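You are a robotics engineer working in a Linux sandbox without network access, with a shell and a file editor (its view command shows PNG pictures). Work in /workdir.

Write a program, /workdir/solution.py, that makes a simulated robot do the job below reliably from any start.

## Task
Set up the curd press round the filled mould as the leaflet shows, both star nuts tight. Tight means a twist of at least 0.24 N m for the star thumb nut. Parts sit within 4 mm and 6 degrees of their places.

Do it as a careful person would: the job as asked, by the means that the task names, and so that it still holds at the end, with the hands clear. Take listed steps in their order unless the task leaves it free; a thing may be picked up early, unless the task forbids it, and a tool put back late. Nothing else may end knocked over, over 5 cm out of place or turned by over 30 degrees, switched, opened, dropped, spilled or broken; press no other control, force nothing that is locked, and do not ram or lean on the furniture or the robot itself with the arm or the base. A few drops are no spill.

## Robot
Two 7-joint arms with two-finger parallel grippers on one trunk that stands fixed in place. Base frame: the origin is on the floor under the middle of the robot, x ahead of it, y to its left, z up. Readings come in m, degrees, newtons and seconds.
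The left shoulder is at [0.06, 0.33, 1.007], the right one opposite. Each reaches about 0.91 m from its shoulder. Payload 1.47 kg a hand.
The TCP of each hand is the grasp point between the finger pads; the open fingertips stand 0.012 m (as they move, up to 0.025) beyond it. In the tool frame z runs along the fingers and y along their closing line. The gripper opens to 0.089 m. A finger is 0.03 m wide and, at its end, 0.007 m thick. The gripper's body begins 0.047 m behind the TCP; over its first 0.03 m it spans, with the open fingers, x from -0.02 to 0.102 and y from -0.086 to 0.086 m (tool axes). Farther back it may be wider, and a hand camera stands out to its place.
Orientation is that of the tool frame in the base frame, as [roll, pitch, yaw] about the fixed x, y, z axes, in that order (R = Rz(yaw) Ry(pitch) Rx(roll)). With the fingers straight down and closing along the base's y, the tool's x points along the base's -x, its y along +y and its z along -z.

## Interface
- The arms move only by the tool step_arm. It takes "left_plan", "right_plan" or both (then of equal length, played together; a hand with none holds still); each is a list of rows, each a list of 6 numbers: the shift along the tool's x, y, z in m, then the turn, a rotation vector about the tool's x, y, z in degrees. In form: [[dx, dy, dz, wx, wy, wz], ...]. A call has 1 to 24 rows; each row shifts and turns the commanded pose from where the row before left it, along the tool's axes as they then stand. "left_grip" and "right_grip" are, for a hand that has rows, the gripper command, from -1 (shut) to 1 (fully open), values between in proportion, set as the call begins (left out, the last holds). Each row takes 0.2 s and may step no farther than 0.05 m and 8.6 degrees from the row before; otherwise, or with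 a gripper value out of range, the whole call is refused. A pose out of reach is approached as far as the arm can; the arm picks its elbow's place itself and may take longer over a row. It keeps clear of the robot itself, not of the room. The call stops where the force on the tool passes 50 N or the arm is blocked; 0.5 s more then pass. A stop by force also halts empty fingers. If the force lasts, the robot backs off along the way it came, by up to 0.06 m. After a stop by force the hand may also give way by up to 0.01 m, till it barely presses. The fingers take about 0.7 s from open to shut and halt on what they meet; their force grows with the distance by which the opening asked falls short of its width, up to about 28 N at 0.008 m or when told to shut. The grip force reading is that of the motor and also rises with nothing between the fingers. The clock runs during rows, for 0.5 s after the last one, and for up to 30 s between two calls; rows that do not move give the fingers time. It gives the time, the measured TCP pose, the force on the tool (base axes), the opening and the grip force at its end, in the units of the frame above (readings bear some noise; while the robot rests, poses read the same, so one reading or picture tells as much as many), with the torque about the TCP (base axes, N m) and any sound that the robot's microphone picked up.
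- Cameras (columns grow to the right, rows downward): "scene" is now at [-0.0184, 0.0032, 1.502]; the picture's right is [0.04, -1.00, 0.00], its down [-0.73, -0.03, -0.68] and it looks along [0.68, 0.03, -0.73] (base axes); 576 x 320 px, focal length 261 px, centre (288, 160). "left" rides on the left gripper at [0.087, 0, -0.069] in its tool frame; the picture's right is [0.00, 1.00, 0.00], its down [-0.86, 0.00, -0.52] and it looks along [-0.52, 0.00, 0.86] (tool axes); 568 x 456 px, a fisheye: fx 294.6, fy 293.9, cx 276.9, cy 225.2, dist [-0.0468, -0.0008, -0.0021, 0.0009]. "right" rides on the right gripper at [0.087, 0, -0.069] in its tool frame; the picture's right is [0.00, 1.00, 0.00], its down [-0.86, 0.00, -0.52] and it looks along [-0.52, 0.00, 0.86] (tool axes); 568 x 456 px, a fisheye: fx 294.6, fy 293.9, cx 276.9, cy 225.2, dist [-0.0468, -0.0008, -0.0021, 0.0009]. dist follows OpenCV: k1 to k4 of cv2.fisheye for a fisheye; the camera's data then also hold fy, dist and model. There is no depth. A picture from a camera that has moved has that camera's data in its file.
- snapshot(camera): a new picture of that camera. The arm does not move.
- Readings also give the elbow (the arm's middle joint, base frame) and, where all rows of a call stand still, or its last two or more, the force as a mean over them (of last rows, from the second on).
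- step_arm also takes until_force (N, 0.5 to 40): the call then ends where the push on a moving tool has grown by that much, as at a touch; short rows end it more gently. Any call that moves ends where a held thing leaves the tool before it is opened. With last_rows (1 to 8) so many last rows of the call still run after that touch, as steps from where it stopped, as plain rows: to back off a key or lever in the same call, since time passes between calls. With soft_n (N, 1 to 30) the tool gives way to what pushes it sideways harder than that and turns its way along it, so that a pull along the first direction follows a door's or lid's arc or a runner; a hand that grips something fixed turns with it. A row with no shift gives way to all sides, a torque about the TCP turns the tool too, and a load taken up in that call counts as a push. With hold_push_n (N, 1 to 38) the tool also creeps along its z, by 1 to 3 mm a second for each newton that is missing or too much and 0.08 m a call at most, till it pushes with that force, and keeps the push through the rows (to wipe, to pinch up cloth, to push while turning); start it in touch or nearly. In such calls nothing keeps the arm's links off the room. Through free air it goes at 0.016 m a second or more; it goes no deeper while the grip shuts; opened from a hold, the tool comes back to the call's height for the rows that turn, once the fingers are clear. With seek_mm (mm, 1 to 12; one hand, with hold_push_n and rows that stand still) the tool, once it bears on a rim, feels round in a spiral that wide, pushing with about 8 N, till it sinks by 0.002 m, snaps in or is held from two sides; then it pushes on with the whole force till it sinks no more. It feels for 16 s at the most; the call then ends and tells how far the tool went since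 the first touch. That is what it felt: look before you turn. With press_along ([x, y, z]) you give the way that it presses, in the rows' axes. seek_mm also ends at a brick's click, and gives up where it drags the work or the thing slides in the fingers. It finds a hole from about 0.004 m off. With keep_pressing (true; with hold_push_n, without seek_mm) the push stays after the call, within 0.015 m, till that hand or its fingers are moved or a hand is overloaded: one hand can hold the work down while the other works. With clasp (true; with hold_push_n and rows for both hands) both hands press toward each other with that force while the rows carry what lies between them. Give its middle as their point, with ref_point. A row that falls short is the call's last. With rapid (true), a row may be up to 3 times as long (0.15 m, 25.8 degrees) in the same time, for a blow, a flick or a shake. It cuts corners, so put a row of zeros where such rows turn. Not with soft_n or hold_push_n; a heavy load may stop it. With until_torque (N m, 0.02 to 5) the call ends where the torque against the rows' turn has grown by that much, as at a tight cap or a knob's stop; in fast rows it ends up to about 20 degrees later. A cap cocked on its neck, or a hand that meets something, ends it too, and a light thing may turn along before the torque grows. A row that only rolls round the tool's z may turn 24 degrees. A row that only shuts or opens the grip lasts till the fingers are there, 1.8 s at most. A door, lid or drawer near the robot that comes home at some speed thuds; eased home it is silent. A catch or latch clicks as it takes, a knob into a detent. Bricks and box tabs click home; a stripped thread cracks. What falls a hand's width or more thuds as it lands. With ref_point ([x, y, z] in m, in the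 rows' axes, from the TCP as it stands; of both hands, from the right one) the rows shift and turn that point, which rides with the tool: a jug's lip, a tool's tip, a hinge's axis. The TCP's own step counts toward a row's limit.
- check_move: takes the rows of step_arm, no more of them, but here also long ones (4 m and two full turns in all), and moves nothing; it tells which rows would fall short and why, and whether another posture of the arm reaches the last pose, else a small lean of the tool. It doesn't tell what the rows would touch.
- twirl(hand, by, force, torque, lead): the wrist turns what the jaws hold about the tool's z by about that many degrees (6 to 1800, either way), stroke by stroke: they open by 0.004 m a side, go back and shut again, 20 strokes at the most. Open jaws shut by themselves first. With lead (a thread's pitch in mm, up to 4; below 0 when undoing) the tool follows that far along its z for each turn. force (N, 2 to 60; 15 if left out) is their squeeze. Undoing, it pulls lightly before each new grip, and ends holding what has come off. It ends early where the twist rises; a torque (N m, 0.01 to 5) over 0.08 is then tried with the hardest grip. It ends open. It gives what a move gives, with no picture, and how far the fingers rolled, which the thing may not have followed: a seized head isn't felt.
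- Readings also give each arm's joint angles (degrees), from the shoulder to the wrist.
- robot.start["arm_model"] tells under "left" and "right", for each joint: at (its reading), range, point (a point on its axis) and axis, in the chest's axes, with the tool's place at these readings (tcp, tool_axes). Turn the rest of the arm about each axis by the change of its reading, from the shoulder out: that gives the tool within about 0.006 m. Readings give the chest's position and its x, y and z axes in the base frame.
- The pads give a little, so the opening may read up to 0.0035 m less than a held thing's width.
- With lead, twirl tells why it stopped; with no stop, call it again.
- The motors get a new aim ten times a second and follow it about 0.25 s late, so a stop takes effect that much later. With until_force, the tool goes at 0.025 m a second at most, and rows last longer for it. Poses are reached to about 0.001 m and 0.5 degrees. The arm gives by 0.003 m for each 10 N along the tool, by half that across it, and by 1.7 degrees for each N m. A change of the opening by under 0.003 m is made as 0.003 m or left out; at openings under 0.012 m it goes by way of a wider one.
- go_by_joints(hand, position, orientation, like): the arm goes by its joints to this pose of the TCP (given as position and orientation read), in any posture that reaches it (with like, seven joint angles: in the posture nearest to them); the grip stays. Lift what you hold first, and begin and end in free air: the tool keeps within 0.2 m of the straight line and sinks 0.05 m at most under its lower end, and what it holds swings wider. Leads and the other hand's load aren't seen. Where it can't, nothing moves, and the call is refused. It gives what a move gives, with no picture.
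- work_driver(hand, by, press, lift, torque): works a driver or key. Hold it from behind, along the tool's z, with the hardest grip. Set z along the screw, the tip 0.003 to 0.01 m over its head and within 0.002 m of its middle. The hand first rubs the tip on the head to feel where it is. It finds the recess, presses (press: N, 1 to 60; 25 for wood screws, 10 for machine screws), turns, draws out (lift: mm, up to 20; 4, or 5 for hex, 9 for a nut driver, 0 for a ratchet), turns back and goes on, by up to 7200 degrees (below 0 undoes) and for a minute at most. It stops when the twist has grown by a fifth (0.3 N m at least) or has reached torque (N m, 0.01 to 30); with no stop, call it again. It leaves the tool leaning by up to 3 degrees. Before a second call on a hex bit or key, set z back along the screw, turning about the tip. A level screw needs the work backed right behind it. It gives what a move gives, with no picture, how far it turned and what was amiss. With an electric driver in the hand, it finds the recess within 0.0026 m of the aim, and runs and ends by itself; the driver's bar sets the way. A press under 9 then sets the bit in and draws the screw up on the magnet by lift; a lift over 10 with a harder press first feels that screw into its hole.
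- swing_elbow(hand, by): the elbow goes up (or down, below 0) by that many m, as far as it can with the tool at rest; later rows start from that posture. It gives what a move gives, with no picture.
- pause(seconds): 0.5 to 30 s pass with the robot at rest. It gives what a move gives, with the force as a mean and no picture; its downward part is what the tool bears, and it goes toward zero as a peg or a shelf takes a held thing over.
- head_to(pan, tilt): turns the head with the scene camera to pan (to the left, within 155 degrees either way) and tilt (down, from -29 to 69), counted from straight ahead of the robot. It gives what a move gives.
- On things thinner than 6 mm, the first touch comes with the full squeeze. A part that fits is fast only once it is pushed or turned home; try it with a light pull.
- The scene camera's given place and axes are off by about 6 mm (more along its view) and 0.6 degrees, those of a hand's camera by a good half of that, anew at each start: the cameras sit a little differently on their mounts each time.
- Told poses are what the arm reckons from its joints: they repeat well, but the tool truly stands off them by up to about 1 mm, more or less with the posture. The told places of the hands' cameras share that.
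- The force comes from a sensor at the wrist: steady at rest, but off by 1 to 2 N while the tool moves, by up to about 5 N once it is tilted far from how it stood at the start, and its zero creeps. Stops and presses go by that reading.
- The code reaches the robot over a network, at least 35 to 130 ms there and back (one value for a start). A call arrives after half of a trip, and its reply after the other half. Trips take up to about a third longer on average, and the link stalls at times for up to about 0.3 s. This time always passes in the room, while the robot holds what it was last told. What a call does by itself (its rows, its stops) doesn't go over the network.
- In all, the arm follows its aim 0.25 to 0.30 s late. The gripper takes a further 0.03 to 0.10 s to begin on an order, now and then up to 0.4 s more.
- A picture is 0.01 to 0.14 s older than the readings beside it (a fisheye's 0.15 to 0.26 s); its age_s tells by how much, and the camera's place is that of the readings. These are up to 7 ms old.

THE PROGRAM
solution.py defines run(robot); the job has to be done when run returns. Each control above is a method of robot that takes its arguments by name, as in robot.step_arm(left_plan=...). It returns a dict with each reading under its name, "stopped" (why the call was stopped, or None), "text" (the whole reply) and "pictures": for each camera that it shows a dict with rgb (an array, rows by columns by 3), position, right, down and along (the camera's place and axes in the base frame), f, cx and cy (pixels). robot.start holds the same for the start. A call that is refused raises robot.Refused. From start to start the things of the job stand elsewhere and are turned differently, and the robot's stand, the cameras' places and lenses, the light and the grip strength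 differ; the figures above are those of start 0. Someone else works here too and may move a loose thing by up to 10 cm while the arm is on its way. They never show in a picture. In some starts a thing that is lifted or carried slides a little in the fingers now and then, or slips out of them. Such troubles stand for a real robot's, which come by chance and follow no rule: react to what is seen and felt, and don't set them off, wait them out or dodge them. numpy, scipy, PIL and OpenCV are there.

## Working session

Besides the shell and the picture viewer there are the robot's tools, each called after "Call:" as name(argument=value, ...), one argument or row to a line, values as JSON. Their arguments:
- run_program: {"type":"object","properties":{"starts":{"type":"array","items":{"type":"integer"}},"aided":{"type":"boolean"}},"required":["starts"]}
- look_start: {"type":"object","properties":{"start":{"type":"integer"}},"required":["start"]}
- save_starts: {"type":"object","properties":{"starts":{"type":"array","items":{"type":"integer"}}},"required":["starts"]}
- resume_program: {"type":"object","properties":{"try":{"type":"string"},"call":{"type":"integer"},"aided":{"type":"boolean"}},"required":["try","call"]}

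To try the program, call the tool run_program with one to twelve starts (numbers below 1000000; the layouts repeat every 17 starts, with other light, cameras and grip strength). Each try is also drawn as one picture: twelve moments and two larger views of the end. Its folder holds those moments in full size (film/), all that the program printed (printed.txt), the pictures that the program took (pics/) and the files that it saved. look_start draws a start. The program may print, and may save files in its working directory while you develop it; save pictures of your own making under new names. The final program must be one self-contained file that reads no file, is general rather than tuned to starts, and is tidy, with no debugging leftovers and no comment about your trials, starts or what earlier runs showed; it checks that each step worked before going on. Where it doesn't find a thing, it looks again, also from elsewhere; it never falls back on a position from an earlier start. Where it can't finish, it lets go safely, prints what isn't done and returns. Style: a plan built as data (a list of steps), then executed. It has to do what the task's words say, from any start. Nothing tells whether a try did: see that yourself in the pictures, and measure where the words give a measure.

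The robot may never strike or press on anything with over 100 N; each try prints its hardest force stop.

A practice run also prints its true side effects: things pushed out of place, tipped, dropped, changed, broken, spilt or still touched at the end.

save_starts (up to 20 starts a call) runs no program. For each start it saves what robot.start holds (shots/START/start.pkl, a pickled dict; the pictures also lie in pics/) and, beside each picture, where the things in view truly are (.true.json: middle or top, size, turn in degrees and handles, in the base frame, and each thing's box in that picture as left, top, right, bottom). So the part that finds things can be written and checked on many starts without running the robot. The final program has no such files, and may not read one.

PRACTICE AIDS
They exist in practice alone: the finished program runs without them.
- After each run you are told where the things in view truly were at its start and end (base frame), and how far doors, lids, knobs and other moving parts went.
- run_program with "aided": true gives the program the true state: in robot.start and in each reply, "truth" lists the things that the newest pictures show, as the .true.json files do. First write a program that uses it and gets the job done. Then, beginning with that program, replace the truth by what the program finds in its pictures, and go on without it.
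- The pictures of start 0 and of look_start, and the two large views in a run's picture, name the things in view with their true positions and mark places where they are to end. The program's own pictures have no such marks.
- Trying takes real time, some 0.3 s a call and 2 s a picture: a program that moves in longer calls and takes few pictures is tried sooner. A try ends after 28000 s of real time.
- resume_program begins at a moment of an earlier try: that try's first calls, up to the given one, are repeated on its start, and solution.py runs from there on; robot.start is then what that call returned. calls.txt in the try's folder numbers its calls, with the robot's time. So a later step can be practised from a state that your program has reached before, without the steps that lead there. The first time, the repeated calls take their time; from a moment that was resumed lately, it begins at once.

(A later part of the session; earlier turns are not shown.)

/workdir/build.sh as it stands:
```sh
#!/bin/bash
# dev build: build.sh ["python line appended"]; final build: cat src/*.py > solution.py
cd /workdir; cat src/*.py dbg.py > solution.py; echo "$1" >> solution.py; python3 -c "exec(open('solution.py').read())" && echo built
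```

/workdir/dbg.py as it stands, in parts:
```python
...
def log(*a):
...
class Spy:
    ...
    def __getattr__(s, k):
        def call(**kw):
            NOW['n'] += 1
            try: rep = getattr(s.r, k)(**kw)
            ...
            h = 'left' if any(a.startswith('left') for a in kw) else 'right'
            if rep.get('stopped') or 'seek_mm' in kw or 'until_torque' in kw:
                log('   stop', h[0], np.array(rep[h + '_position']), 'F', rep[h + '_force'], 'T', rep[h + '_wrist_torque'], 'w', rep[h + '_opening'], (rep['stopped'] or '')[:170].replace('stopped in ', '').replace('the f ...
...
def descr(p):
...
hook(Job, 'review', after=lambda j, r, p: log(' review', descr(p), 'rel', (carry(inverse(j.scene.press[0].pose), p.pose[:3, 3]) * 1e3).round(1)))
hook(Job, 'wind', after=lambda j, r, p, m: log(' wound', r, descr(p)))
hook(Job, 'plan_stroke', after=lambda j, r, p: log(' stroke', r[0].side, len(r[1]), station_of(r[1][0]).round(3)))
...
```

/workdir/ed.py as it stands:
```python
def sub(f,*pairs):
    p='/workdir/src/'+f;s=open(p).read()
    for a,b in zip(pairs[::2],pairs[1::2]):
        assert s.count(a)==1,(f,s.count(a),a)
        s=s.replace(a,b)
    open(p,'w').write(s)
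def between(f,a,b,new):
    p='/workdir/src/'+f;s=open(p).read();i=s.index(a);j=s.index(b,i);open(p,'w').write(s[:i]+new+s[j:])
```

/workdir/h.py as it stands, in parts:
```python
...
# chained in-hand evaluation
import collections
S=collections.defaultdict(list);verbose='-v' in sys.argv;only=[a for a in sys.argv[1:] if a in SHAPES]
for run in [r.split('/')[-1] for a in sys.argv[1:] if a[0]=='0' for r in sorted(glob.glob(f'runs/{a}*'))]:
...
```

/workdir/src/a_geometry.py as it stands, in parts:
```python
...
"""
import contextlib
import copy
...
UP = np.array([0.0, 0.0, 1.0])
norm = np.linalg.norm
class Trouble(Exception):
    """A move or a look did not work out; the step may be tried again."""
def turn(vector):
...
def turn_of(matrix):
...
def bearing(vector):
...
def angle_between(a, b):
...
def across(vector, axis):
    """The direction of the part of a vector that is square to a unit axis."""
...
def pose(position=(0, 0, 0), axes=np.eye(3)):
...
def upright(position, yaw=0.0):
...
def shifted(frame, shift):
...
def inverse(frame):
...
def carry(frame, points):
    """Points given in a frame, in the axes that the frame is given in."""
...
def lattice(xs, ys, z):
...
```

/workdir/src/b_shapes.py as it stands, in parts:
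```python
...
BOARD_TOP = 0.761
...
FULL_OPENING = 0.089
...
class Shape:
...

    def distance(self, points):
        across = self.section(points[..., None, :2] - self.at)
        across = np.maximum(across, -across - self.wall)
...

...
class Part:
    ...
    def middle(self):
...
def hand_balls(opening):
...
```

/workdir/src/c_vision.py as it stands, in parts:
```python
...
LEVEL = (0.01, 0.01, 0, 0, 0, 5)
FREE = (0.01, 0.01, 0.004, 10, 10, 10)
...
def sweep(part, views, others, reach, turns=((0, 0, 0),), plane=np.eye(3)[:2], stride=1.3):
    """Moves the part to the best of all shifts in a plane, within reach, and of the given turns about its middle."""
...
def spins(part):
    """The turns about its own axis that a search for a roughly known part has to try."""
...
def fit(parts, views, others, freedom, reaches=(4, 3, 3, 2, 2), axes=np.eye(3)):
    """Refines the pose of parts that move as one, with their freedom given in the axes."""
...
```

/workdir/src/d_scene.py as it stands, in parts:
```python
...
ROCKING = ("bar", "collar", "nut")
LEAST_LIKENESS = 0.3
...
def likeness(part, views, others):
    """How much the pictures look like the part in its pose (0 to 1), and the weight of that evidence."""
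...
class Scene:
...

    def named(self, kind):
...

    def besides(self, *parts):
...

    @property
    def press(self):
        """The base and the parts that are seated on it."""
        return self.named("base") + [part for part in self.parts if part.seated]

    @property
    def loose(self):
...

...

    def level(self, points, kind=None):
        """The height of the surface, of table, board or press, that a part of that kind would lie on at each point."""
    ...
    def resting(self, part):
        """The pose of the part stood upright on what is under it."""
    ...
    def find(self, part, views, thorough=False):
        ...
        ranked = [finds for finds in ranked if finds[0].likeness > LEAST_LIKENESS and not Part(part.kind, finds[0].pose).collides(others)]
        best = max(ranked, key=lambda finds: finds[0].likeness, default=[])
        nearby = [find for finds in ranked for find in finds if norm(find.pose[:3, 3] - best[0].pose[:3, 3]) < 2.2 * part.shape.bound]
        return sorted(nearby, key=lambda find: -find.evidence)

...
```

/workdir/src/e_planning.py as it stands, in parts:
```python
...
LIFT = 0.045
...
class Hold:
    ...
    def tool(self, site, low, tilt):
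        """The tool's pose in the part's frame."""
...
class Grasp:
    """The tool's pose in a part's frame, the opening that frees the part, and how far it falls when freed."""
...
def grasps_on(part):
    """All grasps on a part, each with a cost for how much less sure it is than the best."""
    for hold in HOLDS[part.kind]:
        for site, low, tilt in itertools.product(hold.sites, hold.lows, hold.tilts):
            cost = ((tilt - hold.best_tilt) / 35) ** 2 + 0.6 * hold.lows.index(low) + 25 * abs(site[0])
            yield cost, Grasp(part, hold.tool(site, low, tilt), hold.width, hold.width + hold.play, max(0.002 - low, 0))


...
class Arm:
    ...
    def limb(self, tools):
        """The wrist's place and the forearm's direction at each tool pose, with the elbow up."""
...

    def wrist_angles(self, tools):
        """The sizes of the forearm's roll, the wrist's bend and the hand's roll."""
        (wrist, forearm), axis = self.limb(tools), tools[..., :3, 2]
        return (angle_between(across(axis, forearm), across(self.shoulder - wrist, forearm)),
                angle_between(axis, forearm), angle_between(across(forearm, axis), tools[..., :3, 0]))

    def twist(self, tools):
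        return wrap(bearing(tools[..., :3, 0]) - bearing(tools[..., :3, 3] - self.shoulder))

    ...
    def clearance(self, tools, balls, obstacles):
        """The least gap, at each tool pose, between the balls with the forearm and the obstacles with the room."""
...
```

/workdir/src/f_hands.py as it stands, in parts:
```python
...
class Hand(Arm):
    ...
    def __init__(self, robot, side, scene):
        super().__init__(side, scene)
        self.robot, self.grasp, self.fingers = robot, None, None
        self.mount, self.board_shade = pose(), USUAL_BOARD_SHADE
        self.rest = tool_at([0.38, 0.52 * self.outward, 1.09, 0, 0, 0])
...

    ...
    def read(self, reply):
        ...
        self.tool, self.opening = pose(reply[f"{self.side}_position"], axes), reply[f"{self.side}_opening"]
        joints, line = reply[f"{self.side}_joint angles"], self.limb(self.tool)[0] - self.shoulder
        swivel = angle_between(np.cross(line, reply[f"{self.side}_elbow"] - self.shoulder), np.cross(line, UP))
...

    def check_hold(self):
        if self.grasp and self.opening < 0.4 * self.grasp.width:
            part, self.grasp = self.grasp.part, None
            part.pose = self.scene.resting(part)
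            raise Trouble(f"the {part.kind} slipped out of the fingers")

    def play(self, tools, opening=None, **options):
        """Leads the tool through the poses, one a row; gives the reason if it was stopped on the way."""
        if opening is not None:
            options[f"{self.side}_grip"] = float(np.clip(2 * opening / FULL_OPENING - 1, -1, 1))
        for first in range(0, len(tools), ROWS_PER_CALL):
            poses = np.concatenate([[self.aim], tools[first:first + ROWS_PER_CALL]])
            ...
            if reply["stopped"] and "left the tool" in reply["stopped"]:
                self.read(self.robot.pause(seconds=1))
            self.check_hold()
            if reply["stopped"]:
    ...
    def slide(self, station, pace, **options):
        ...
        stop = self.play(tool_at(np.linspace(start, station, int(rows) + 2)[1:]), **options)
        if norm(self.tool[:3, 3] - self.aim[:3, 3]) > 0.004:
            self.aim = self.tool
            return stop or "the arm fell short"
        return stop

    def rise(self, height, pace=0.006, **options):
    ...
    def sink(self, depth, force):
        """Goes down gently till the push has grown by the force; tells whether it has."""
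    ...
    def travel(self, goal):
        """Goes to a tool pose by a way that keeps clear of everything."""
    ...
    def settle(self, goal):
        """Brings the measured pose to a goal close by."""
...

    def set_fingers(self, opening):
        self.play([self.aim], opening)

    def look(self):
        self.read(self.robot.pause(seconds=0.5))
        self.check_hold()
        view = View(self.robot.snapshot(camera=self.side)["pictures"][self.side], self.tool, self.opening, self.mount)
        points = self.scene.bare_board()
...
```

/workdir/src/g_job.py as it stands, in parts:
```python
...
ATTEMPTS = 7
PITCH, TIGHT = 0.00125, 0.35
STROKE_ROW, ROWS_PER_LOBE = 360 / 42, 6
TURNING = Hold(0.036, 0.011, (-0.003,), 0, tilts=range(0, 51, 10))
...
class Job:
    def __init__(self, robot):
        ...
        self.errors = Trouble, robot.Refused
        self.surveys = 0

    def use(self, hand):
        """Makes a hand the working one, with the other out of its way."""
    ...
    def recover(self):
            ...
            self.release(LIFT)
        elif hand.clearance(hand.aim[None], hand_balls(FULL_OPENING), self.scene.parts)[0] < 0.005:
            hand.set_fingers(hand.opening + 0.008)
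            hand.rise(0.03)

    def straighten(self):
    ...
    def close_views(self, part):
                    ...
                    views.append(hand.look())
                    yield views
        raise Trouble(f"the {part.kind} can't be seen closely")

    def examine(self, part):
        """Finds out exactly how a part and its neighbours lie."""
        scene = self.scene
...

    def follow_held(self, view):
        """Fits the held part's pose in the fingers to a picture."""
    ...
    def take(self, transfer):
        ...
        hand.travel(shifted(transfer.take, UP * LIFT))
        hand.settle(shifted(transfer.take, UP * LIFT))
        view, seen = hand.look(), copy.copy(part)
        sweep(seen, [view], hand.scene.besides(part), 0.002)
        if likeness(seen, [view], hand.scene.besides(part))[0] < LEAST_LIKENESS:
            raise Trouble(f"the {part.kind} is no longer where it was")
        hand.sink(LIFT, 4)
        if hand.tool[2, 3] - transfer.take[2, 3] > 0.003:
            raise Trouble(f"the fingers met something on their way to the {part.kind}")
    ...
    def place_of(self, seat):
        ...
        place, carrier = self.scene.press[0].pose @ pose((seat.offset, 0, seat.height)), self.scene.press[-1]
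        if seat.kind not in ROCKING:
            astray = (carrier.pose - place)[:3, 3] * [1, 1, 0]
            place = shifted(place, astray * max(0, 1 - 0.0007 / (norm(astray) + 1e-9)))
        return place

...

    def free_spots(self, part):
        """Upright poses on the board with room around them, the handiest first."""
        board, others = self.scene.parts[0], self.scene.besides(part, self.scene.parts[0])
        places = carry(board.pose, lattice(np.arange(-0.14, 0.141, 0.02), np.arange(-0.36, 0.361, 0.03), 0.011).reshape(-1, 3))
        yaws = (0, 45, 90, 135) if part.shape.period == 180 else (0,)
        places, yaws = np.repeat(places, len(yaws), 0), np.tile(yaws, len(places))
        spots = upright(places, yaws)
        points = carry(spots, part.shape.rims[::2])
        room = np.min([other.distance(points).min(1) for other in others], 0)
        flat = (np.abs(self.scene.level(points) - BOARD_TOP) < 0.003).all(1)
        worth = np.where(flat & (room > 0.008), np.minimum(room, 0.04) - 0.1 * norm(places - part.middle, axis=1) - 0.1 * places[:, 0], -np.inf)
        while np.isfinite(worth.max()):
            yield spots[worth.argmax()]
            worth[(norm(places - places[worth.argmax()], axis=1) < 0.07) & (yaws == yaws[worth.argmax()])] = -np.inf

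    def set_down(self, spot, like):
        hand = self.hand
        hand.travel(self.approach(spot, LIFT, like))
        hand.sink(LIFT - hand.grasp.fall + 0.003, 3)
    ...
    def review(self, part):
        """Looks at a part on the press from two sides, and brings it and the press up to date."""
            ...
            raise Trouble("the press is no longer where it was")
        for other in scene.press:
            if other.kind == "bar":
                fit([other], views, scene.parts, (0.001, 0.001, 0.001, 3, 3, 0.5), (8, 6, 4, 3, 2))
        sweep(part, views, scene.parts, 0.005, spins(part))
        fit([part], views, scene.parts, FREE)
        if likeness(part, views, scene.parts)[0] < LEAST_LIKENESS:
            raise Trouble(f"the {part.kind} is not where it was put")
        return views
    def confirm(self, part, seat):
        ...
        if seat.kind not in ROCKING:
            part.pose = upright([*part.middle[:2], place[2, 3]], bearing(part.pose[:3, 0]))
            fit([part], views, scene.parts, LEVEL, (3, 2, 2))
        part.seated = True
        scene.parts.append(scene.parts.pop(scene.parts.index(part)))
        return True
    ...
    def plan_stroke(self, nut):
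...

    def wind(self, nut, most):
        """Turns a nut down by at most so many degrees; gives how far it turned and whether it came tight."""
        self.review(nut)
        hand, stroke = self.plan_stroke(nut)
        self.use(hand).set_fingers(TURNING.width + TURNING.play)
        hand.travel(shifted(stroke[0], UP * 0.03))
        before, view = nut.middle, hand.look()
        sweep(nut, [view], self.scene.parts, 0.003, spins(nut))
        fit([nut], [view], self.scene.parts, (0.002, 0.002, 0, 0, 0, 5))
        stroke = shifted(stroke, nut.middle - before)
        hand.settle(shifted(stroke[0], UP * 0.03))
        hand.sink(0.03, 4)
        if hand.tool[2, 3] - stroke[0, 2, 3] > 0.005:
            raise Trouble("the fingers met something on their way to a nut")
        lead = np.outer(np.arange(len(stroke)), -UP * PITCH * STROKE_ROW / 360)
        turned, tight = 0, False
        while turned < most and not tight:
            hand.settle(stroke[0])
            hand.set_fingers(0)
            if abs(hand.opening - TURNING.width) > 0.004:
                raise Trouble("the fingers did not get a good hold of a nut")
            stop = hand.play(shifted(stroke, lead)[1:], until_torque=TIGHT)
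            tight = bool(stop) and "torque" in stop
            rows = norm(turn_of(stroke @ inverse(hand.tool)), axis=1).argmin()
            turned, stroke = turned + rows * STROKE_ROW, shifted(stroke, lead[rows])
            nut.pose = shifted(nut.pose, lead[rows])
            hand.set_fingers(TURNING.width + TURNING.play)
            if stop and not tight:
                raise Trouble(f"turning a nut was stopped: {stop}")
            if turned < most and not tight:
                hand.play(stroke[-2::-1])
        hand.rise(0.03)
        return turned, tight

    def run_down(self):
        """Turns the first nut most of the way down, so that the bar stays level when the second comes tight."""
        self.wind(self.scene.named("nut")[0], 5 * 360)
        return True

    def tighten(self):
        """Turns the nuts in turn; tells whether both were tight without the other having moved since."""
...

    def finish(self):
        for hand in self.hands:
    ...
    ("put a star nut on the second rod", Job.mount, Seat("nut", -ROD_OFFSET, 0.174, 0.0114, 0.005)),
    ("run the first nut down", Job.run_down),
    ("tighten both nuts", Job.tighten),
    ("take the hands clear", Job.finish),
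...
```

```bash
cd /workdir && python3 - <<'E'
from ed import *
between('e_planning.py','    def wrist_angles(self','    def twist(','''    def wrist_angles(self, tools):
        """The size of the forearm's roll, the wrist's bend (below 0 if folded over) and the size of the hand's roll."""
        (wrist, forearm), axis = self.limb(tools), tools[..., :3, 2]
        side = np.sign(((tools[..., :3, 3] - wrist) * across(forearm, axis)).sum(-1))
        return (angle_between(across(axis, forearm), across(self.shoulder - wrist, forearm)),
                side * angle_between(axis, forearm), angle_between(across(forearm, axis), tools[..., :3, 0]))

''')
sub('e_planning.py','''    """All grasps on a part, each with a cost for how much less sure it is than the best."""
''','''    """All grasps on a part, each with a cost for how much less sure it is than the best."""
    frame = part.shape.flip if part.overturned else pose()
''','Grasp(part, hold.tool(site, low, tilt),','Grasp(part, frame @ hold.tool(site, low, tilt),')
sub('b_shapes.py','''    def distance(self, points):
        return self.shape.distance(carry''','''    @property
    def overturned(self):
        return self.tilt > 125 and not self.shape.reversible

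    def distance(self, points):
        return self.shape.distance(carry''')

sub('f_hands.py','''        self.robot, self.grasp, self.fingers = robot, None, None
''','''        self.robot, self.grasp, self.squeezing = robot, None, False
''','''        joints, line =''','''        self.force = np.array(reply[f"{self.side}_force"])
        joints, line =''',
'''        if opening is not None:
''','''        if opening is not None:
            self.squeezing = opening == 0
''',
'''        if norm(self.tool[:3, 3] - self.aim[:3, 3]) > 0.004:
            self.aim = self.tool
''','''        if norm(self.tool[:3, 3] - self.aim[:3, 3]) > 0.004:
            self.wait(1)
        if norm(self.tool[:3, 3] - self.aim[:3, 3]) > 0.006:
            self.aim = self.tool
''','''                self.read(self.robot.pause(seconds=1))
''','''                self.wait(1)
''','''        self.read(self.robot.pause(seconds=0.5))
        self.check_hold()
''','''        self.wait(0.5)
''','''    def check_hold(self):
        if self.grasp and self.opening < 0.4 * self.grasp.width:
            part, self.grasp = self.grasp.part, None
            part.pose = self.scene.resting(part)
            raise Trouble(f"the {part.kind} slipped out of the fingers")
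''','''    def check_hold(self):
        if self.grasp and self.opening < 0.4 * self.grasp.width:
            part, self.grasp = self.grasp.part, None
            part.pose = self.scene.resting(part)
            raise Trouble(f"the {part.kind} slipped out of the fingers")

    def wait(self, seconds):
        self.read(self.robot.pause(seconds=seconds))
        self.check_hold()
''','''    def set_fingers(self, opening):
        self.play([self.aim], opening)
''','''    def set_fingers(self, opening):
        """Opens or shuts the fingers; gives the change of the force on the tool."""
        before = self.force
        self.play([self.aim], opening)
        return self.force - before
''')

sub('g_job.py','''        elif hand.clearance(hand.aim[None], hand_balls(FULL_OPENING), self.scene.parts)[0] < 0.005:
            hand.set_fingers(hand.opening + 0.008)
            hand.rise(0.03)
''','''        if hand.squeezing:
            hand.set_fingers(hand.opening + 0.011)
        if hand.clearance(hand.aim[None], hand_balls(hand.opening), self.scene.parts)[0] < 0.008:
            hand.rise(0.03)
''',
'''                    yield views
        raise Trouble(f"the {part.kind} can't be seen closely")
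''','''                    yield views
        if len(views) < 2:
            raise Trouble(f"the {part.kind} can't be seen closely")
        yield views
''',
'''        view, seen = hand.look(), copy.copy(part)
        sweep(seen, [view], hand.scene.besides(part), 0.002)
        if likeness(seen, [view], hand.scene.besides(part))[0] < LEAST_LIKENESS:
            raise Trouble(f"the {part.kind} is no longer where it was")
        hand.sink(LIFT, 4)
''','''        self.sight(part)
        hand.settle(shifted(part.pose @ grasp.tool, UP * LIFT))
        hand.sink(LIFT, 4)
''','''        hand.settle(shifted(transfer.take, UP * LIFT))
        self.sight''','''        self.sight''',
'''    def follow_held(self, view):''','''    def sight(self, part):
        """Takes a last look from above at a part that the hand is about to take."""
        views, others = [self.hand.look()], self.scene.besides(part)
        sweep(part, views, others, min(0.003, part.shape.sure_reach))
        fit([part], views, others, (0.002, 0.002, 0, 0, 0, 0))
        if likeness(part, views, others)[0] < LEAST_LIKENESS:
            raise Trouble(f"the {part.kind} is no longer where it was")

    def follow_held(self, view):''')
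between('g_job.py','    def free_spots(','    def set_down(','''    def free_spots(self, part):
        """Poses on the board with room around them, the handiest first: upright, or lying for an overturned part."""
        board, shape = self.scene.parts[0], part.shape
        places = carry(board.pose, lattice(np.arange(-0.14, 0.141, 0.02), np.arange(-0.36, 0.361, 0.03), 0.011).reshape(-1, 3))
        attitude = pose((-shape.height / 2, 0, shape.radius), turn([0, 90, 0])) if part.overturned else pose()
        yaws = np.arange(0, 360 if part.overturned else 180 if shape.period == 180 else 1, 45)
        places, yaws = np.repeat(places, len(yaws), 0), np.tile(yaws, len(places))
        spots = upright(places, yaws) @ attitude
        points = carry(spots, shape.rims[::4])
        room = np.min([other.distance(points).min(1) for other in self.scene.besides(part, board)], 0)
        flat = (np.abs(self.scene.level(points) - BOARD_TOP) < 0.003).all(1)
        worth = np.minimum(room, 0.05) - 0.1 * norm(places - part.middle, axis=1) - 0.1 * np.abs(places[:, 0] - 0.62)
        worth[~flat | (room < 0.008)] = -np.inf
        while np.isfinite(worth.max()):
            yield spots[worth.argmax()]
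            worth[(norm(places - places[worth.argmax()], axis=1) < 0.07) & (yaws == yaws[worth.argmax()])] = -np.inf

''')
sub('g_job.py','''        for other in scene.press:
            if other.kind == "bar":
                fit([other], views, scene.parts, (0.001, 0.001, 0.001, 3, 3, 0.5), (8, 6, 4, 3, 2))
        sweep(part, views, scene.parts, 0.005, spins(part))
        fit([part], views, scene.parts, FREE)
        if likeness(part, views, scene.parts)[0] < LEAST_LIKENESS:
''','''        others = [other for other in scene.besides(part) if other.kind not in ROCKING]
        trials = [Part(part.kind, shifted(part.pose, UP * rise)) for rise in ((0, -0.006, 0.006) if part.kind in ROCKING else (0,))]
        for trial in trials:
            sweep(trial, views, others, 0.005, spins(part))
            fit([trial], views, others, FREE)
        part.pose = max(trials, key=lambda trial: likeness(trial, views, others)[0]).pose
        if likeness(part, views, others)[0] < LEAST_LIKENESS:
''','''        if seat.kind not in ROCKING:
            part.pose = upright([*part.middle[:2], place[2, 3]], bearing(part.pose[:3, 0]))
            fit([part], views, scene.parts, LEVEL, (3, 2, 2))
        part.seated''','''        part.pose = upright([*part.middle[:2], place[2, 3]], bearing(part.pose[:3, 0]))
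        if seat.kind not in ROCKING:
            fit([part], views, scene.parts, LEVEL, (3, 2, 2))
        part.seated''')
between('g_job.py','    def wind(self','    def finish(','''    def wind(self, nut, most):
        """Turns a nut down by about so many degrees at most; gives how far it turned and whether it came tight."""
        self.review(nut)
        hand, stroke = self.plan_stroke(nut)
        self.use(hand).set_fingers(TURNING.width + TURNING.play)
        hand.travel(shifted(stroke[0], UP * 0.03))
        before = nut.middle
        self.sight(nut)
        stroke = shifted(stroke, nut.middle - before)
        hand.travel(shifted(stroke[0], UP * 0.03))
        hand.sink(0.03, 4)
        if hand.tool[2, 3] - stroke[0, 2, 3] > 0.003:
            raise Trouble("the fingers met something on their way to a nut")
        lead = np.outer(np.arange(len(stroke)), -UP * PITCH * STROKE_ROW / 360)
        turned = 0
        while True:
            push = hand.set_fingers(0)
            if abs(hand.opening - TURNING.width) > 0.004:
                raise Trouble("the fingers did not get a good hold of a nut")
            hand.aim = stroke[0]
            stop = hand.play(shifted(stroke, lead)[1:], until_torque=TIGHT)
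            push -= hand.set_fingers(TURNING.width + TURNING.play)
            rows = norm(turn_of(stroke @ inverse(hand.tool)), axis=1).argmin()
            turned, nut.pose = turned + rows * STROKE_ROW, shifted(nut.pose, lead[rows])
            if stop and "torque" not in stop:
                raise Trouble(f"turning a nut was stopped: {stop}")
            if stop or turned >= most:
                hand.rise(0.03)
                return turned, bool(stop)
            stroke = shifted(stroke, lead[-1] + np.clip(push * YIELD, -0.001, 0.001) * [1, 1, 0])
            hand.play(stroke[::-1])

    def tighten(self):
        """Turns the nuts in turn, so that the bar stays level; tells whether both stayed tight."""
        nuts, tight_in_a_row = self.scene.named("nut"), 0
        for nut in nuts * 8:
            goal = max(self.turns[other] + 120 for other in nuts if other is not nut)
            turned, tight = self.wind(nut, max(goal, FREE_TURNS * 360) - self.turns[nut])
            self.turns[nut] += turned
            tight_in_a_row = (tight_in_a_row + 1 if turned < 45 else 1) * tight
            if tight_in_a_row == 2:
                return True
        return False

''')
sub('g_job.py','''    ("run the first nut down", Job.run_down),
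''','','PITCH, TIGHT = 0.00125, 0.35','PITCH, FREE_TURNS, TIGHT = 0.00125, 5.5, 0.35\nYIELD = 0.0001','''        self.surveys = 0
''','''        self.surveys, self.turns = 0, collections.Counter()
''')
sub('a_geometry.py','import contextlib','import collections\nimport contextlib')
sub('d_scene.py','''        best = max(ranked, key=lambda finds: finds[0].likeness, default=[])
''','''        best = max(ranked, key=lambda finds: finds[0].likeness * min(1, finds[0].evidence / 60) + 0.2 * sum(
            norm(finds[0].pose[:3, 3] - start[:3, 3]) < 2 * part.shape.bound for start in former), default=[])
''')
E
cat src/*.py > /tmp/all.py; python3 -c "exec(open('/tmp/all.py').read())"; (OMP_NUM_THREADS=1 python3 q2.py 0 1 2 3 4 5 6 7 8 > o1.txt 2>&1 & OMP_NUM_THREADS=1 python3 q2.py 9 10 11 12 13 14 15 16 > o2.txt 2>&1; wait); cat o1.txt o2.txt
```

```text
0 tra r t20/20|sta l t20/20|mou l t40/40|fol r t20/20|blo r t20/20|bar l t45/45|col r t40/40|col r t20/20|nut r t40/40|nut r t20/20|l 12 t20|r 12 t20 25 26
1 tra r t20/20|sta l t30/30|mou l t30/30|fol r t10/10|blo r t20/20|bar r t15/15|col r t10/10|col r t30/30|nut r t20/20|nut r t30/30|r 24 t0|r 6 t30 10 26
2 tra r t20/20|sta l t22/20|mou l t10/10|fol r t10/10|blo r t10/10|bar r t15/15|col l t40/40|col l t70/70|nut r t40/40|nut r t35/40|r 6 t30|l 24 t0 9 23
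3 tra l t10/10|sta l t20/20|mou l t20/20|fol r t20/20|blo r t20/20|bar r t15/15|col l t30/30|col r t10/10|nut r t40/40|nut r t20/20|l 6 t30|r 24 t0 12 25
4 tra l t0/0|sta l t0/0|mou l t10/10|fol r t20/20|blo r t20/20|bar r t15/15|col l t30/30|col l t20/20|nut r t40/40|nut r t10/10|l 6 t30|l 24 t0 11 30
5 tra r t20/20|sta l t12/10|mou l t20/20|fol r t20/20|blo r t20/20|bar r t15/15|col r t40/40|col l t20/20|nut r t40/40|nut r t20/20|r 6 t40|l 24 t0 14 28
6 tra l t0/0|sta l t0/0|mou l t10/10|fol r t10/10|blo r t20/20|bar r t15/15|col r t40/40|col r t10/10|nut r t40/40|nut r t6/10|l 6 t30|l 24 t0 10 24
7 tra r t20/20|sta l t10/10|mou l t20/20|fol r t10/10|blo r t10/10|bar r t15/15|col r t30/30|col r t-0/50|nut r t30/30|nut r t-27/20|l 12 t30|r 24 t0 11 31
8 tra r t20/20|sta r t0/0|mou l t20/20|fol r t10/10|blo r t10/10|bar r t15/15|col r t10/10|col r t30/30|nut r t10/10|nut r t30/30|r 24 t0|r 6 t30 11 28
9 tra l t10/10|sta l t10/10|mou l t20/20|fol r t10/10|blo r t10/10|bar r t10/10|col r t10/10|col r t30/30|nut r t20/20|nut r t30/30|l 24 t0|r 12 t30 9 25
10 tra l t10/10|sta r t20/20|mou l t20/20|fol r t20/20|blo r t20/20|bar l t45/45|col l t20/20|col r t20/20|nut r t40/40|nut r t20/20|l 12 t20|r 12 t20 16 27
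11 tra r t10/10|sta l t10/10|mou l t10/10|fol r t10/10|blo r t18/10|bar r t10/10|col l t20/20|col r t20/20|nut r t20/20|nut r t44/50|l 24 t0|r 24 t0 18 23
12 tra l t0/0|sta l t-1/0|mou l t10/10|fol r t10/10|blo r t10/10|bar r t15/15|col r t50/50|col r t-5/50|nut r t10/10|nut r t10/10|l 24 t0|r 24 t0 18 23
13 tra l t10/10|sta l t0/0|mou l t10/10|fol r t10/10|blo r t10/10|bar r t15/15|col r t20/20|col r t20/20|nut r t10/10|nut r t20/20|l 24 t0|r 12 t30 12 27
14 tra l t0/0|sta l t0/0|mou l t10/10|fol r t10/10|blo r t10/10|bar r t10/10|col r t30/30|col l t20/20|nut r t30/30|nut r t10/10|l 12 t30|l 24 t0 12 27
15 tra l t0/0|sta l t0/0|mou l t20/20|fol r t10/10|blo r t10/10|bar l t40/40|col r t30/30|col r t20/20|nut r t30/30|nut r t10/10|l 24 t0|r 18 t10 27 26
16 tra r t0/0|sta l t30/30|mou r t30/30|fol r t10/10|blo r t20/20|BAR NONE|col r t30/30|col r t10/10|nut r t30/30|nut r t20/20|l 12 t30|r 18 t20 15 26
```

```bash
cd /workdir && python3 - <<'E'
from ed import *
between('g_job.py','    def wind(self','    def finish(','''    def wind(self, nut, goal):
        """Turns a nut down till its turns add up to the goal or it is tight; tells whether it is tight."""
        self.review(nut)
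        hand, stroke = self.plan_stroke(nut)
        self.use(hand).set_fingers(TURNING.width + TURNING.play)
        hand.travel(shifted(stroke[0], UP * 0.03))
        before = nut.middle
        self.sight(nut)
        stroke = shifted(stroke, nut.middle - before)
        hand.travel(shifted(stroke[0], UP * 0.03))
        hand.sink(0.03, 4)
        if hand.tool[2, 3] - stroke[0, 2, 3] > 0.003:
            raise Trouble("the fingers met something on their way to a nut")
        hand.play(stroke[:1])
        lead = np.outer(np.arange(len(stroke)), -UP * PITCH * STROKE_ROW / 360)
        while True:
            push = hand.set_fingers(0)
            if abs(hand.opening - TURNING.width) > 0.004:
                raise Trouble("the fingers did not get a good hold of a nut")
            stop = hand.play(shifted(stroke, lead)[1:], until_torque=TIGHT)
            push -= hand.set_fingers(TURNING.width + TURNING.play)
            rows = norm(turn_of(stroke @ inverse(hand.tool)), axis=1).argmin()
            self.turns[nut] += rows * STROKE_ROW
            nut.pose = shifted(nut.pose, lead[rows])
            if stop and "torque" not in stop:
                raise Trouble(f"turning a nut was stopped: {stop}")
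            if stop or self.turns[nut] >= goal:
                hand.rise(0.03)
                return bool(stop)
            stroke = shifted(stroke, lead[-1] + np.clip(push * YIELD, -0.001, 0.001) * [1, 1, 0])
            hand.play(stroke[-2::-1])

    def tighten(self):
        """Turns the nuts in turn, so that the bar stays level; tells whether both stayed tight."""
        nuts, tight_in_a_row = self.scene.named("nut"), 0
        for nut in nuts * 6:
            before = self.turns[nut]
            tight = self.wind(nut, max(FREE_TURNS * 360, max(self.turns.values(), default=0) + 100))
            tight_in_a_row = (tight_in_a_row + 1 if self.turns[nut] - before < 45 else 1) * tight
            if tight_in_a_row == 2:
                return True
        return False

''')
s=open('dbg.py').read()
s=s.replace("log(' wound', r, descr(p))","log(' wound', r, round(j.turns[p]), descr(p))")
s=s.replace("if rep.get('stopped') or 'seek_mm' in kw or 'until_torque' in kw:","if 'until_torque' in kw and not rep.get('stopped'): log('   turn', np.array(rep[h + '_position']), rep[h + '_force'], rep[h + '_wrist_torque'][2], rep[h + '_opening'])\n            elif rep.get('stopped') or 'seek_mm' in kw:")
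open('dbg.py','w').write(s)
E
./build.sh
```

```text
built
```

Call:
run_program(
  starts=[0,2,4,7,9,11,12,16],
  aided=true,
)

```text
start 0: the program ran to its end; ended at 1452 s after 886 calls; force stops 0; side effects: none; picture: runs/022_start0/film.png
truly, at the start (base frame, m): press base middle [0.733, 0.0, 0.854], turned -90.0 degrees; whey tray middle [0.605, 0.225, 0.769], turned -90.0 degrees; draining stand middle [0.736, 0.331, 0.772], turned 121.0 degrees; cheese mould middle [0.75, 0.198, 0.793], turned -90.0 degrees; follower disc middle [0.72, -0.305, 0.778], turned -90.0 degrees; pressure block middle [0.758, -0.411, 0.782], turned -167.0 degrees; cross bar middle [0.665, -0.228, 0.782], turned 0.0 degrees; brass collar middle [0.593, -0.01, 0.768], turned 34.0 degrees; brass collar middle [0.554, -0.284, 0.768], turned -16.0 degrees; star thumb nut middle [0.606, -0.338, 0.77], turned 175.0 degrees; star thumb nut middle [0.696, -0.413, 0.77], turned -20.0 degrees
truly, at the end (base frame, m): press base middle [0.729, 0.0, 0.854], turned -89.0 degrees; whey tray middle [0.729, 0.0, 0.797], turned -89.0 degrees; draining stand middle [0.729, -0.001, 0.803], turned 88.0 degrees; cheese mould middle [0.73, 0.0, 0.833], turned -100.0 degrees; follower disc middle [0.729, 0.001, 0.86], turned -69.0 degrees; pressure block middle [0.73, 0.002, 0.874], turned -135.0 degrees; cross bar middle [0.729, 0.0, 0.904], turned -89.0 degrees; brass collar middle [0.73, -0.099, 0.92], turned 9.0 degrees; star thumb nut middle [0.727, 0.1, 0.936], turned 109.0 degrees; star thumb nut middle [0.731, -0.1, 0.936], turned -148.0 degrees
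truly, parts that move: nutcracker lever turns from -95 (shut) to 0 (open) degrees: -95 at the start, -95 to -95 on the way, -95 at the end
Trying again: the left hand found no clear way.
Trying again: the mould is no longer where it was.
The press is set up and both nuts are tight.

start 2: the program ran to its end; ended at 1555 s after 965 calls; force stops 0; side effects: none; picture: runs/022_start2/film.png
truly, at the start (base frame, m): press base middle [0.685, -0.022, 0.854], turned -179.0 degrees; whey tray middle [0.605, 0.225, 0.769], turned -90.0 degrees; draining stand middle [0.711, 0.379, 0.771], turned 48.0 degrees; cheese mould middle [0.75, 0.198, 0.793], turned -90.0 degrees; follower disc middle [0.72, -0.305, 0.778], turned -90.0 degrees; pressure block middle [0.734, -0.388, 0.782], turned -24.0 degrees; cross bar middle [0.665, -0.228, 0.782], turned 0.0 degrees; brass collar middle [0.549, -0.045, 0.768], turned -102.0 degrees; brass collar middle [0.557, -0.15, 0.768], turned 147.0 degrees; star thumb nut middle [0.595, -0.355, 0.77], turned 169.0 degrees; star thumb nut middle [0.607, -0.426, 0.761], turned 32.0 degrees; dairy board middle [0.7, -0.02, 0.761], turned -90.0 degrees
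truly, at the end (base frame, m): press base middle [0.686, -0.022, 0.854], turned -179.0 degrees; whey tray middle [0.686, -0.023, 0.797], turned -179.0 degrees; draining stand middle [0.687, -0.022, 0.803], turned 31.0 degrees; cheese mould middle [0.686, -0.024, 0.833], turned -109.0 degrees; follower disc middle [0.686, -0.023, 0.86], turned -68.0 degrees; pressure block middle [0.685, -0.023, 0.874], turned 7.0 degrees; cross bar middle [0.687, -0.022, 0.904], turned 1.0 degrees; brass collar middle [0.586, -0.025, 0.92], turned -100.0 degrees; star thumb nut middle [0.586, -0.024, 0.936], turned -32.0 degrees; star thumb nut middle [0.786, -0.02, 0.936], turned -54.0 degrees
truly, parts that move: nutcracker lever turns from -95 (shut) to 0 (open) degrees: -95 at the start, -95 to -95 on the way, -95 at the end
Trying again: the stand slipped out of the fingers.
Trying again: the nut slipped out of the fingers.
The press is set up and both nuts are tight.

start 4: the program ran to its end; ended at 712 s after 495 calls; force stops 1, the hardest at 57 N; side effects: none; picture: runs/022_start4/film.png
truly, at the start (base frame, m): press base middle [0.688, 0.053, 0.854], turned -1.0 degrees; whey tray middle [0.583, 0.238, 0.769], turned 83.0 degrees; draining stand middle [0.735, 0.32, 0.772], turned -90.0 degrees; cheese mould middle [0.75, 0.198, 0.793], turned -90.0 degrees; follower disc middle [0.72, -0.305, 0.778], turned -90.0 degrees; pressure block middle [0.736, -0.383, 0.782], turned -69.0 degrees; cross bar middle [0.665, -0.228, 0.782], turned 0.0 degrees; brass collar middle [0.543, -0.172, 0.768], turned 38.0 degrees; brass collar middle [0.588, -0.167, 0.768], turned -124.0 degrees; star thumb nut middle [0.654, -0.406, 0.77], turned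 64.0 degrees; star thumb nut middle [0.593, -0.402, 0.77], turned 100.0 degrees
truly, at the end (base frame, m): press base middle [0.664, -0.089, 0.854], turned 77.0 degrees; whey tray middle [0.664, -0.091, 0.797], turned 77.0 degrees; draining stand middle [0.662, -0.09, 0.804], turned -44.0 degrees; cheese mould middle [0.66, -0.09, 0.833], turned -14.0 degrees; follower disc middle [0.659, -0.089, 0.861], turned 19.0 degrees; pressure block middle [0.66, -0.09, 0.875], turned 43.0 degrees; cross bar middle [0.728, -0.234, 0.796], turned -29.0 degrees; brass collar middle [0.541, -0.189, 0.768], turned -13.0 degrees; brass collar middle [0.575, -0.215, 0.768], turned -103.0 degrees; star thumb nut middle [0.654, -0.407, 0.77], turned 64.0 degrees; star thumb nut middle [0.593, -0.403, 0.77], turned 101.0 degrees
truly, parts that move: cherry stoner plunger slides from 0 (shut) to 34 (open) mm: -0 at the start, -0 to -0 on the way, -0 at the end
Trying again: the mould slipped out of the fingers.
Trying again: the press is no longer where it was.
Trying again: the right hand was stopped: the arm fell short.
Trying again: the bar is no longer where it was.
Trying again: the fingers met something on their way to the bar.
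Trying again: the bar is no longer where it was.
Trying again: the right hand was stopped: the arm fell short.
Trying again: the right hand was stopped: the arm fell short.
Giving up: the right hand was stopped: the arm fell short. Not done: put the cross bar over the rods; put a collar on the first rod; put a collar on the second rod; put a star nut on the first rod; put a star nut on the second rod; tighten both nuts.

start 7: the program ran to its end; ended at 1317 s after 778 calls; force stops 0; side effects: none; picture: runs/022_start7/film.png
truly, at the start (base frame, m): press base middle [0.693, -0.037, 0.854], turned -122.0 degrees; whey tray middle [0.605, 0.225, 0.769], turned -90.0 degrees; draining stand middle [0.803, 0.381, 0.771], turned 128.0 degrees; cheese mould middle [0.75, 0.198, 0.793], turned -90.0 degrees; follower disc middle [0.751, -0.312, 0.778], turned -16.0 degrees; pressure block middle [0.741, -0.407, 0.782], turned -170.0 degrees; cross bar middle [0.665, -0.228, 0.782], turned 0.0 degrees; brass collar middle [0.553, -0.318, 0.768], turned 17.0 degrees; brass collar middle [0.576, -0.426, 0.761], turned -6.0 degrees; star thumb nut middle [0.693, -0.424, 0.765], turned -20.0 degrees; star thumb nut middle [0.632, -0.34, 0.77], turned 28.0 degrees
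truly, at the end (base frame, m): press base middle [0.688, -0.033, 0.854], turned -118.0 degrees; whey tray middle [0.689, -0.033, 0.797], turned -118.0 degrees; draining stand middle [0.689, -0.034, 0.803], turned 83.0 degrees; cheese mould middle [0.689, -0.034, 0.833], turned -108.0 degrees; follower disc middle [0.688, -0.033, 0.86], turned 17.0 degrees; pressure block middle [0.689, -0.033, 0.874], turned -138.0 degrees; cross bar middle [0.688, -0.032, 0.904], turned 62.0 degrees; brass collar middle [0.735, 0.056, 0.92], turned 1.0 degrees; brass collar middle [0.643, -0.121, 0.92], turned 98.0 degrees; star thumb nut middle [0.642, -0.121, 0.936], turned -98.0 degrees; star thumb nut middle [0.735, 0.056, 0.936], turned 40.0 degrees
truly, parts that move: nutcracker lever turns from -95 (shut) to 0 (open) degrees: -95 at the start, -95 to -95 on the way, -95 at the end
Trying again: the right hand was stopped: the arm fell short.
The press is set up and both nuts are tight.

start 9: the program ran to its end; ended at 917 s after 653 calls; force stops 0; side effects: cp nut0 on the floor; picture: runs/022_start9/film.png
truly, at the start (base frame, m): press base middle [0.67, -0.081, 0.854], turned -14.0 degrees; whey tray middle [0.575, 0.183, 0.769], turned -1.0 degrees; draining stand middle [0.728, 0.21, 0.772], turned 5.0 degrees; cheese mould middle [0.75, 0.098, 0.793], turned -90.0 degrees; follower disc middle [0.72, -0.405, 0.778], turned -90.0 degrees; pressure block middle [0.67, -0.554, 0.771], turned 172.0 degrees; cross bar middle [0.665, -0.328, 0.782], turned 0.0 degrees; brass collar middle [0.61, -0.247, 0.768], turned -105.0 degrees; brass collar middle [0.55, -0.392, 0.768], turned 2.0 degrees; star thumb nut middle [0.597, -0.456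, 0.77], turned 117.0 degrees; star thumb nut middle [0.744, -0.481, 0.77], turned -152.0 degrees
truly, at the end (base frame, m): press base middle [0.67, -0.081, 0.854], turned -14.0 degrees; whey tray middle [0.671, -0.081, 0.797], turned -14.0 degrees; draining stand middle [0.67, -0.081, 0.804], turned -23.0 degrees; cheese mould middle [0.669, -0.082, 0.833], turned -102.0 degrees; follower disc middle [0.669, -0.081, 0.861], turned -63.0 degrees; cross bar middle [0.67, -0.082, 0.906], turned -14.0 degrees; star thumb nut middle [0.243, -0.373, 0.009], turned 162.0 degrees; star thumb nut middle [0.744, -0.481, 0.77], turned -152.0 degrees
truly, parts that move: cherry stoner plunger slides from 0 (shut) to 34 (open) mm: -0 at the start, -0 to -0 on the way, -0 at the end; nutcracker lever turns from -95 (shut) to 0 (open) degrees: -95 at the start, -95 to -95 on the way, -95 at the end
Trying again: the stand slipped out of the fingers.
Trying again: the nut slipped out of the fingers.
^^^^^^^^^^^^^^^^^^
  File "solution.py", line 415, in balance
    samples = shades(sample(self.image, pixels)[sample(self.free, pixels) > 0.5])
                     ~~~~~~^^^^^^^^^^^^^^^^^^^^
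  File "solution.py", line 350, in sample
    return cv2.remap(image, pixels.astype(np.float32), None, cv2.INTER_LINEAR, borderMode=cv2.BORDER_REPLICATE)
           ~~~~~~~~~^^^^^^^^^^^^^^^^^^^^^^^^^^^^^^^^^^^^^^^^^^^^^^^^^^^^^^^^^^^^^^^^^^^^^^^^^^^^^^^^^^^^^^^^^^^
cv2.error: OpenCV(4.12.0) /io/opencv/modules/imgproc/src/imgwarp.cpp:1703: error: (-215:Assertion failed) !_map1.empty() in function 'remap'

start 11: the program ran to its end; ended at 1381 s after 815 calls; force stops 0; side effects: none; picture: runs/022_start11/film.png
truly, at the start (base frame, m): press base middle [0.64, -0.053, 0.854], turned -95.0 degrees; whey tray middle [0.605, 0.175, 0.769], turned -90.0 degrees; draining stand middle [0.718, 0.289, 0.772], turned -179.0 degrees; cheese mould middle [0.75, 0.148, 0.793], turned -90.0 degrees; follower disc middle [0.72, -0.355, 0.778], turned -90.0 degrees; pressure block middle [0.761, -0.508, 0.771], turned -178.0 degrees; cross bar middle [0.665, -0.278, 0.782], turned 0.0 degrees; brass collar middle [0.572, -0.228, 0.768], turned -29.0 degrees; brass collar middle [0.667, -0.22, 0.768], turned -120.0 degrees; star thumb nut middle [0.625, -0.416, 0.77], turned -1.0 degrees; star thumb nut middle [0.629, -0.476, 0.761], turned -60.0 degrees
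truly, at the end (base frame, m): press base middle [0.64, -0.051, 0.854], turned -97.0 degrees; whey tray middle [0.641, -0.05, 0.797], turned -97.0 degrees; draining stand middle [0.642, -0.049, 0.803], turned 153.0 degrees; cheese mould middle [0.642, -0.049, 0.833], turned -107.0 degrees; follower disc middle [0.642, -0.049, 0.86], turned -67.0 degrees; pressure block middle [0.642, -0.049, 0.874], turned -105.0 degrees; cross bar middle [0.64, -0.05, 0.904], turned 83.0 degrees; brass collar middle [0.628, -0.15, 0.92], turned -33.0 degrees; brass collar middle [0.653, 0.049, 0.92], turned -107.0 degrees; star thumb nut middle [0.652, 0.048, 0.936], turned -7.0 degrees; star thumb nut middle [0.628, -0.15, 0.936], turned 72.0 degrees
truly, parts that move: cherry stoner plunger slides from 0 (shut) to 34 (open) mm: -0 at the start, -0 to -0 on the way, -0 at the end; nutcracker lever turns from -95 (shut) to 0 (open) degrees: -95 at the start, -95 to -95 on the way, -95 at the end
The press is set up and both nuts are tight.

start 12: the program ran to its end; ended at 1291 s after 717 calls; force stops 0; side effects: none; picture: runs/022_start12/film.png
truly, at the start (base frame, m): press base middle [0.617, -0.061, 0.854], turned -97.0 degrees; whey tray middle [0.605, 0.225, 0.769], turned -90.0 degrees; draining stand middle [0.73, 0.384, 0.77], turned 176.0 degrees; cheese mould middle [0.717, 0.144, 0.793], turned 27.0 degrees; follower disc middle [0.72, -0.305, 0.778], turned -90.0 degrees; pressure block middle [0.734, -0.395, 0.782], turned 118.0 degrees; cross bar middle [0.665, -0.228, 0.782], turned 0.0 degrees; brass collar middle [0.563, -0.428, 0.759], turned 179.0 degrees; brass collar middle [0.564, -0.371, 0.768], turned -91.0 degrees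; star thumb nut middle [0.63, -0.3, 0.77], turned -90.0 degrees; star thumb nut middle [0.591, -0.358, 0.77], turned -177.0 degrees
truly, at the end (base frame, m): press base middle [0.618, -0.055, 0.854], turned -98.0 degrees; whey tray middle [0.618, -0.054, 0.797], turned -99.0 degrees; draining stand middle [0.619, -0.055, 0.803], turned 140.0 degrees; cheese mould middle [0.619, -0.056, 0.833], turned 8.0 degrees; follower disc middle [0.62, -0.055, 0.86], turned -68.0 degrees; pressure block middle [0.62, -0.054, 0.874], turned 150.0 degrees; cross bar middle [0.619, -0.055, 0.904], turned 82.0 degrees; brass collar middle [0.605, -0.154, 0.92], turned -153.0 degrees; brass collar middle [0.633, 0.045, 0.92], turned -75.0 degrees; star thumb nut middle [0.633, 0.044, 0.936], turned -116.0 degrees; star thumb nut middle [0.604, -0.154, 0.936], turned 24.0 degrees
truly, parts that move: nutcracker lever turns from -95 (shut) to 0 (open) degrees: -95 at the start, -95 to -95 on the way, -95 at the end
The press is set up and both nuts are tight.

start 16: the program ran to its end; ended at 1340 s after 834 calls; force stops 0; side effects: none; picture: runs/022_start16/film.png
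truly, at the start (base frame, m): press base middle [0.733, -0.1, 0.854], turned -90.0 degrees; whey tray middle [0.605, 0.125, 0.769], turned -90.0 degrees; draining stand middle [0.717, 0.231, 0.772], turned -1.0 degrees; cheese mould middle [0.709, 0.082, 0.793], turned 93.0 degrees; follower disc middle [0.72, -0.405, 0.778], turned -90.0 degrees; pressure block middle [0.714, -0.492, 0.782], turned -40.0 degrees; cross bar middle [0.665, -0.328, 0.782], turned 0.0 degrees; brass collar middle [0.551, -0.497, 0.768], turned -130.0 degrees; brass collar middle [0.612, -0.259, 0.768], turned -125.0 degrees; star thumb nut middle [0.778, -0.462, 0.77], turned 173.0 degrees; star thumb nut middle [0.568, -0.434, 0.77], turned 73.0 degrees; dairy board middle [0.7, -0.12, 0.761], turned -90.0 degrees
truly, at the end (base frame, m): press base middle [0.725, -0.101, 0.854], turned -89.0 degrees; whey tray middle [0.725, -0.101, 0.797], turned -90.0 degrees; draining stand middle [0.726, -0.101, 0.803], turned -52.0 degrees; cheese mould middle [0.725, -0.1, 0.833], turned 75.0 degrees; follower disc middle [0.724, -0.1, 0.86], turned -58.0 degrees; pressure block middle [0.724, -0.101, 0.874], turned -6.0 degrees; cross bar middle [0.725, -0.1, 0.904], turned -89.0 degrees; brass collar middle [0.726, -0.201, 0.92], turned -98.0 degrees; brass collar middle [0.723, -0.001, 0.92], turned -101.0 degrees; star thumb nut middle [0.726, -0.201, 0.936], turned 62.0 degrees; star thumb nut middle [0.724, -0.001, 0.936], turned -5.0 degrees
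truly, parts that move: cherry stoner plunger slides from 0 (shut) to 34 (open) mm: -0 at the start, -0 to -0 on the way, -0 at the end; nutcracker lever turns from -95 (shut) to 0 (open) degrees: -95 at the start, -95 to -95 on the way, -95 at the end
Trying again: the block is no longer where it was.
Trying again: the left hand was stopped: the arm fell short.
The press is set up and both nuts are tight.
```

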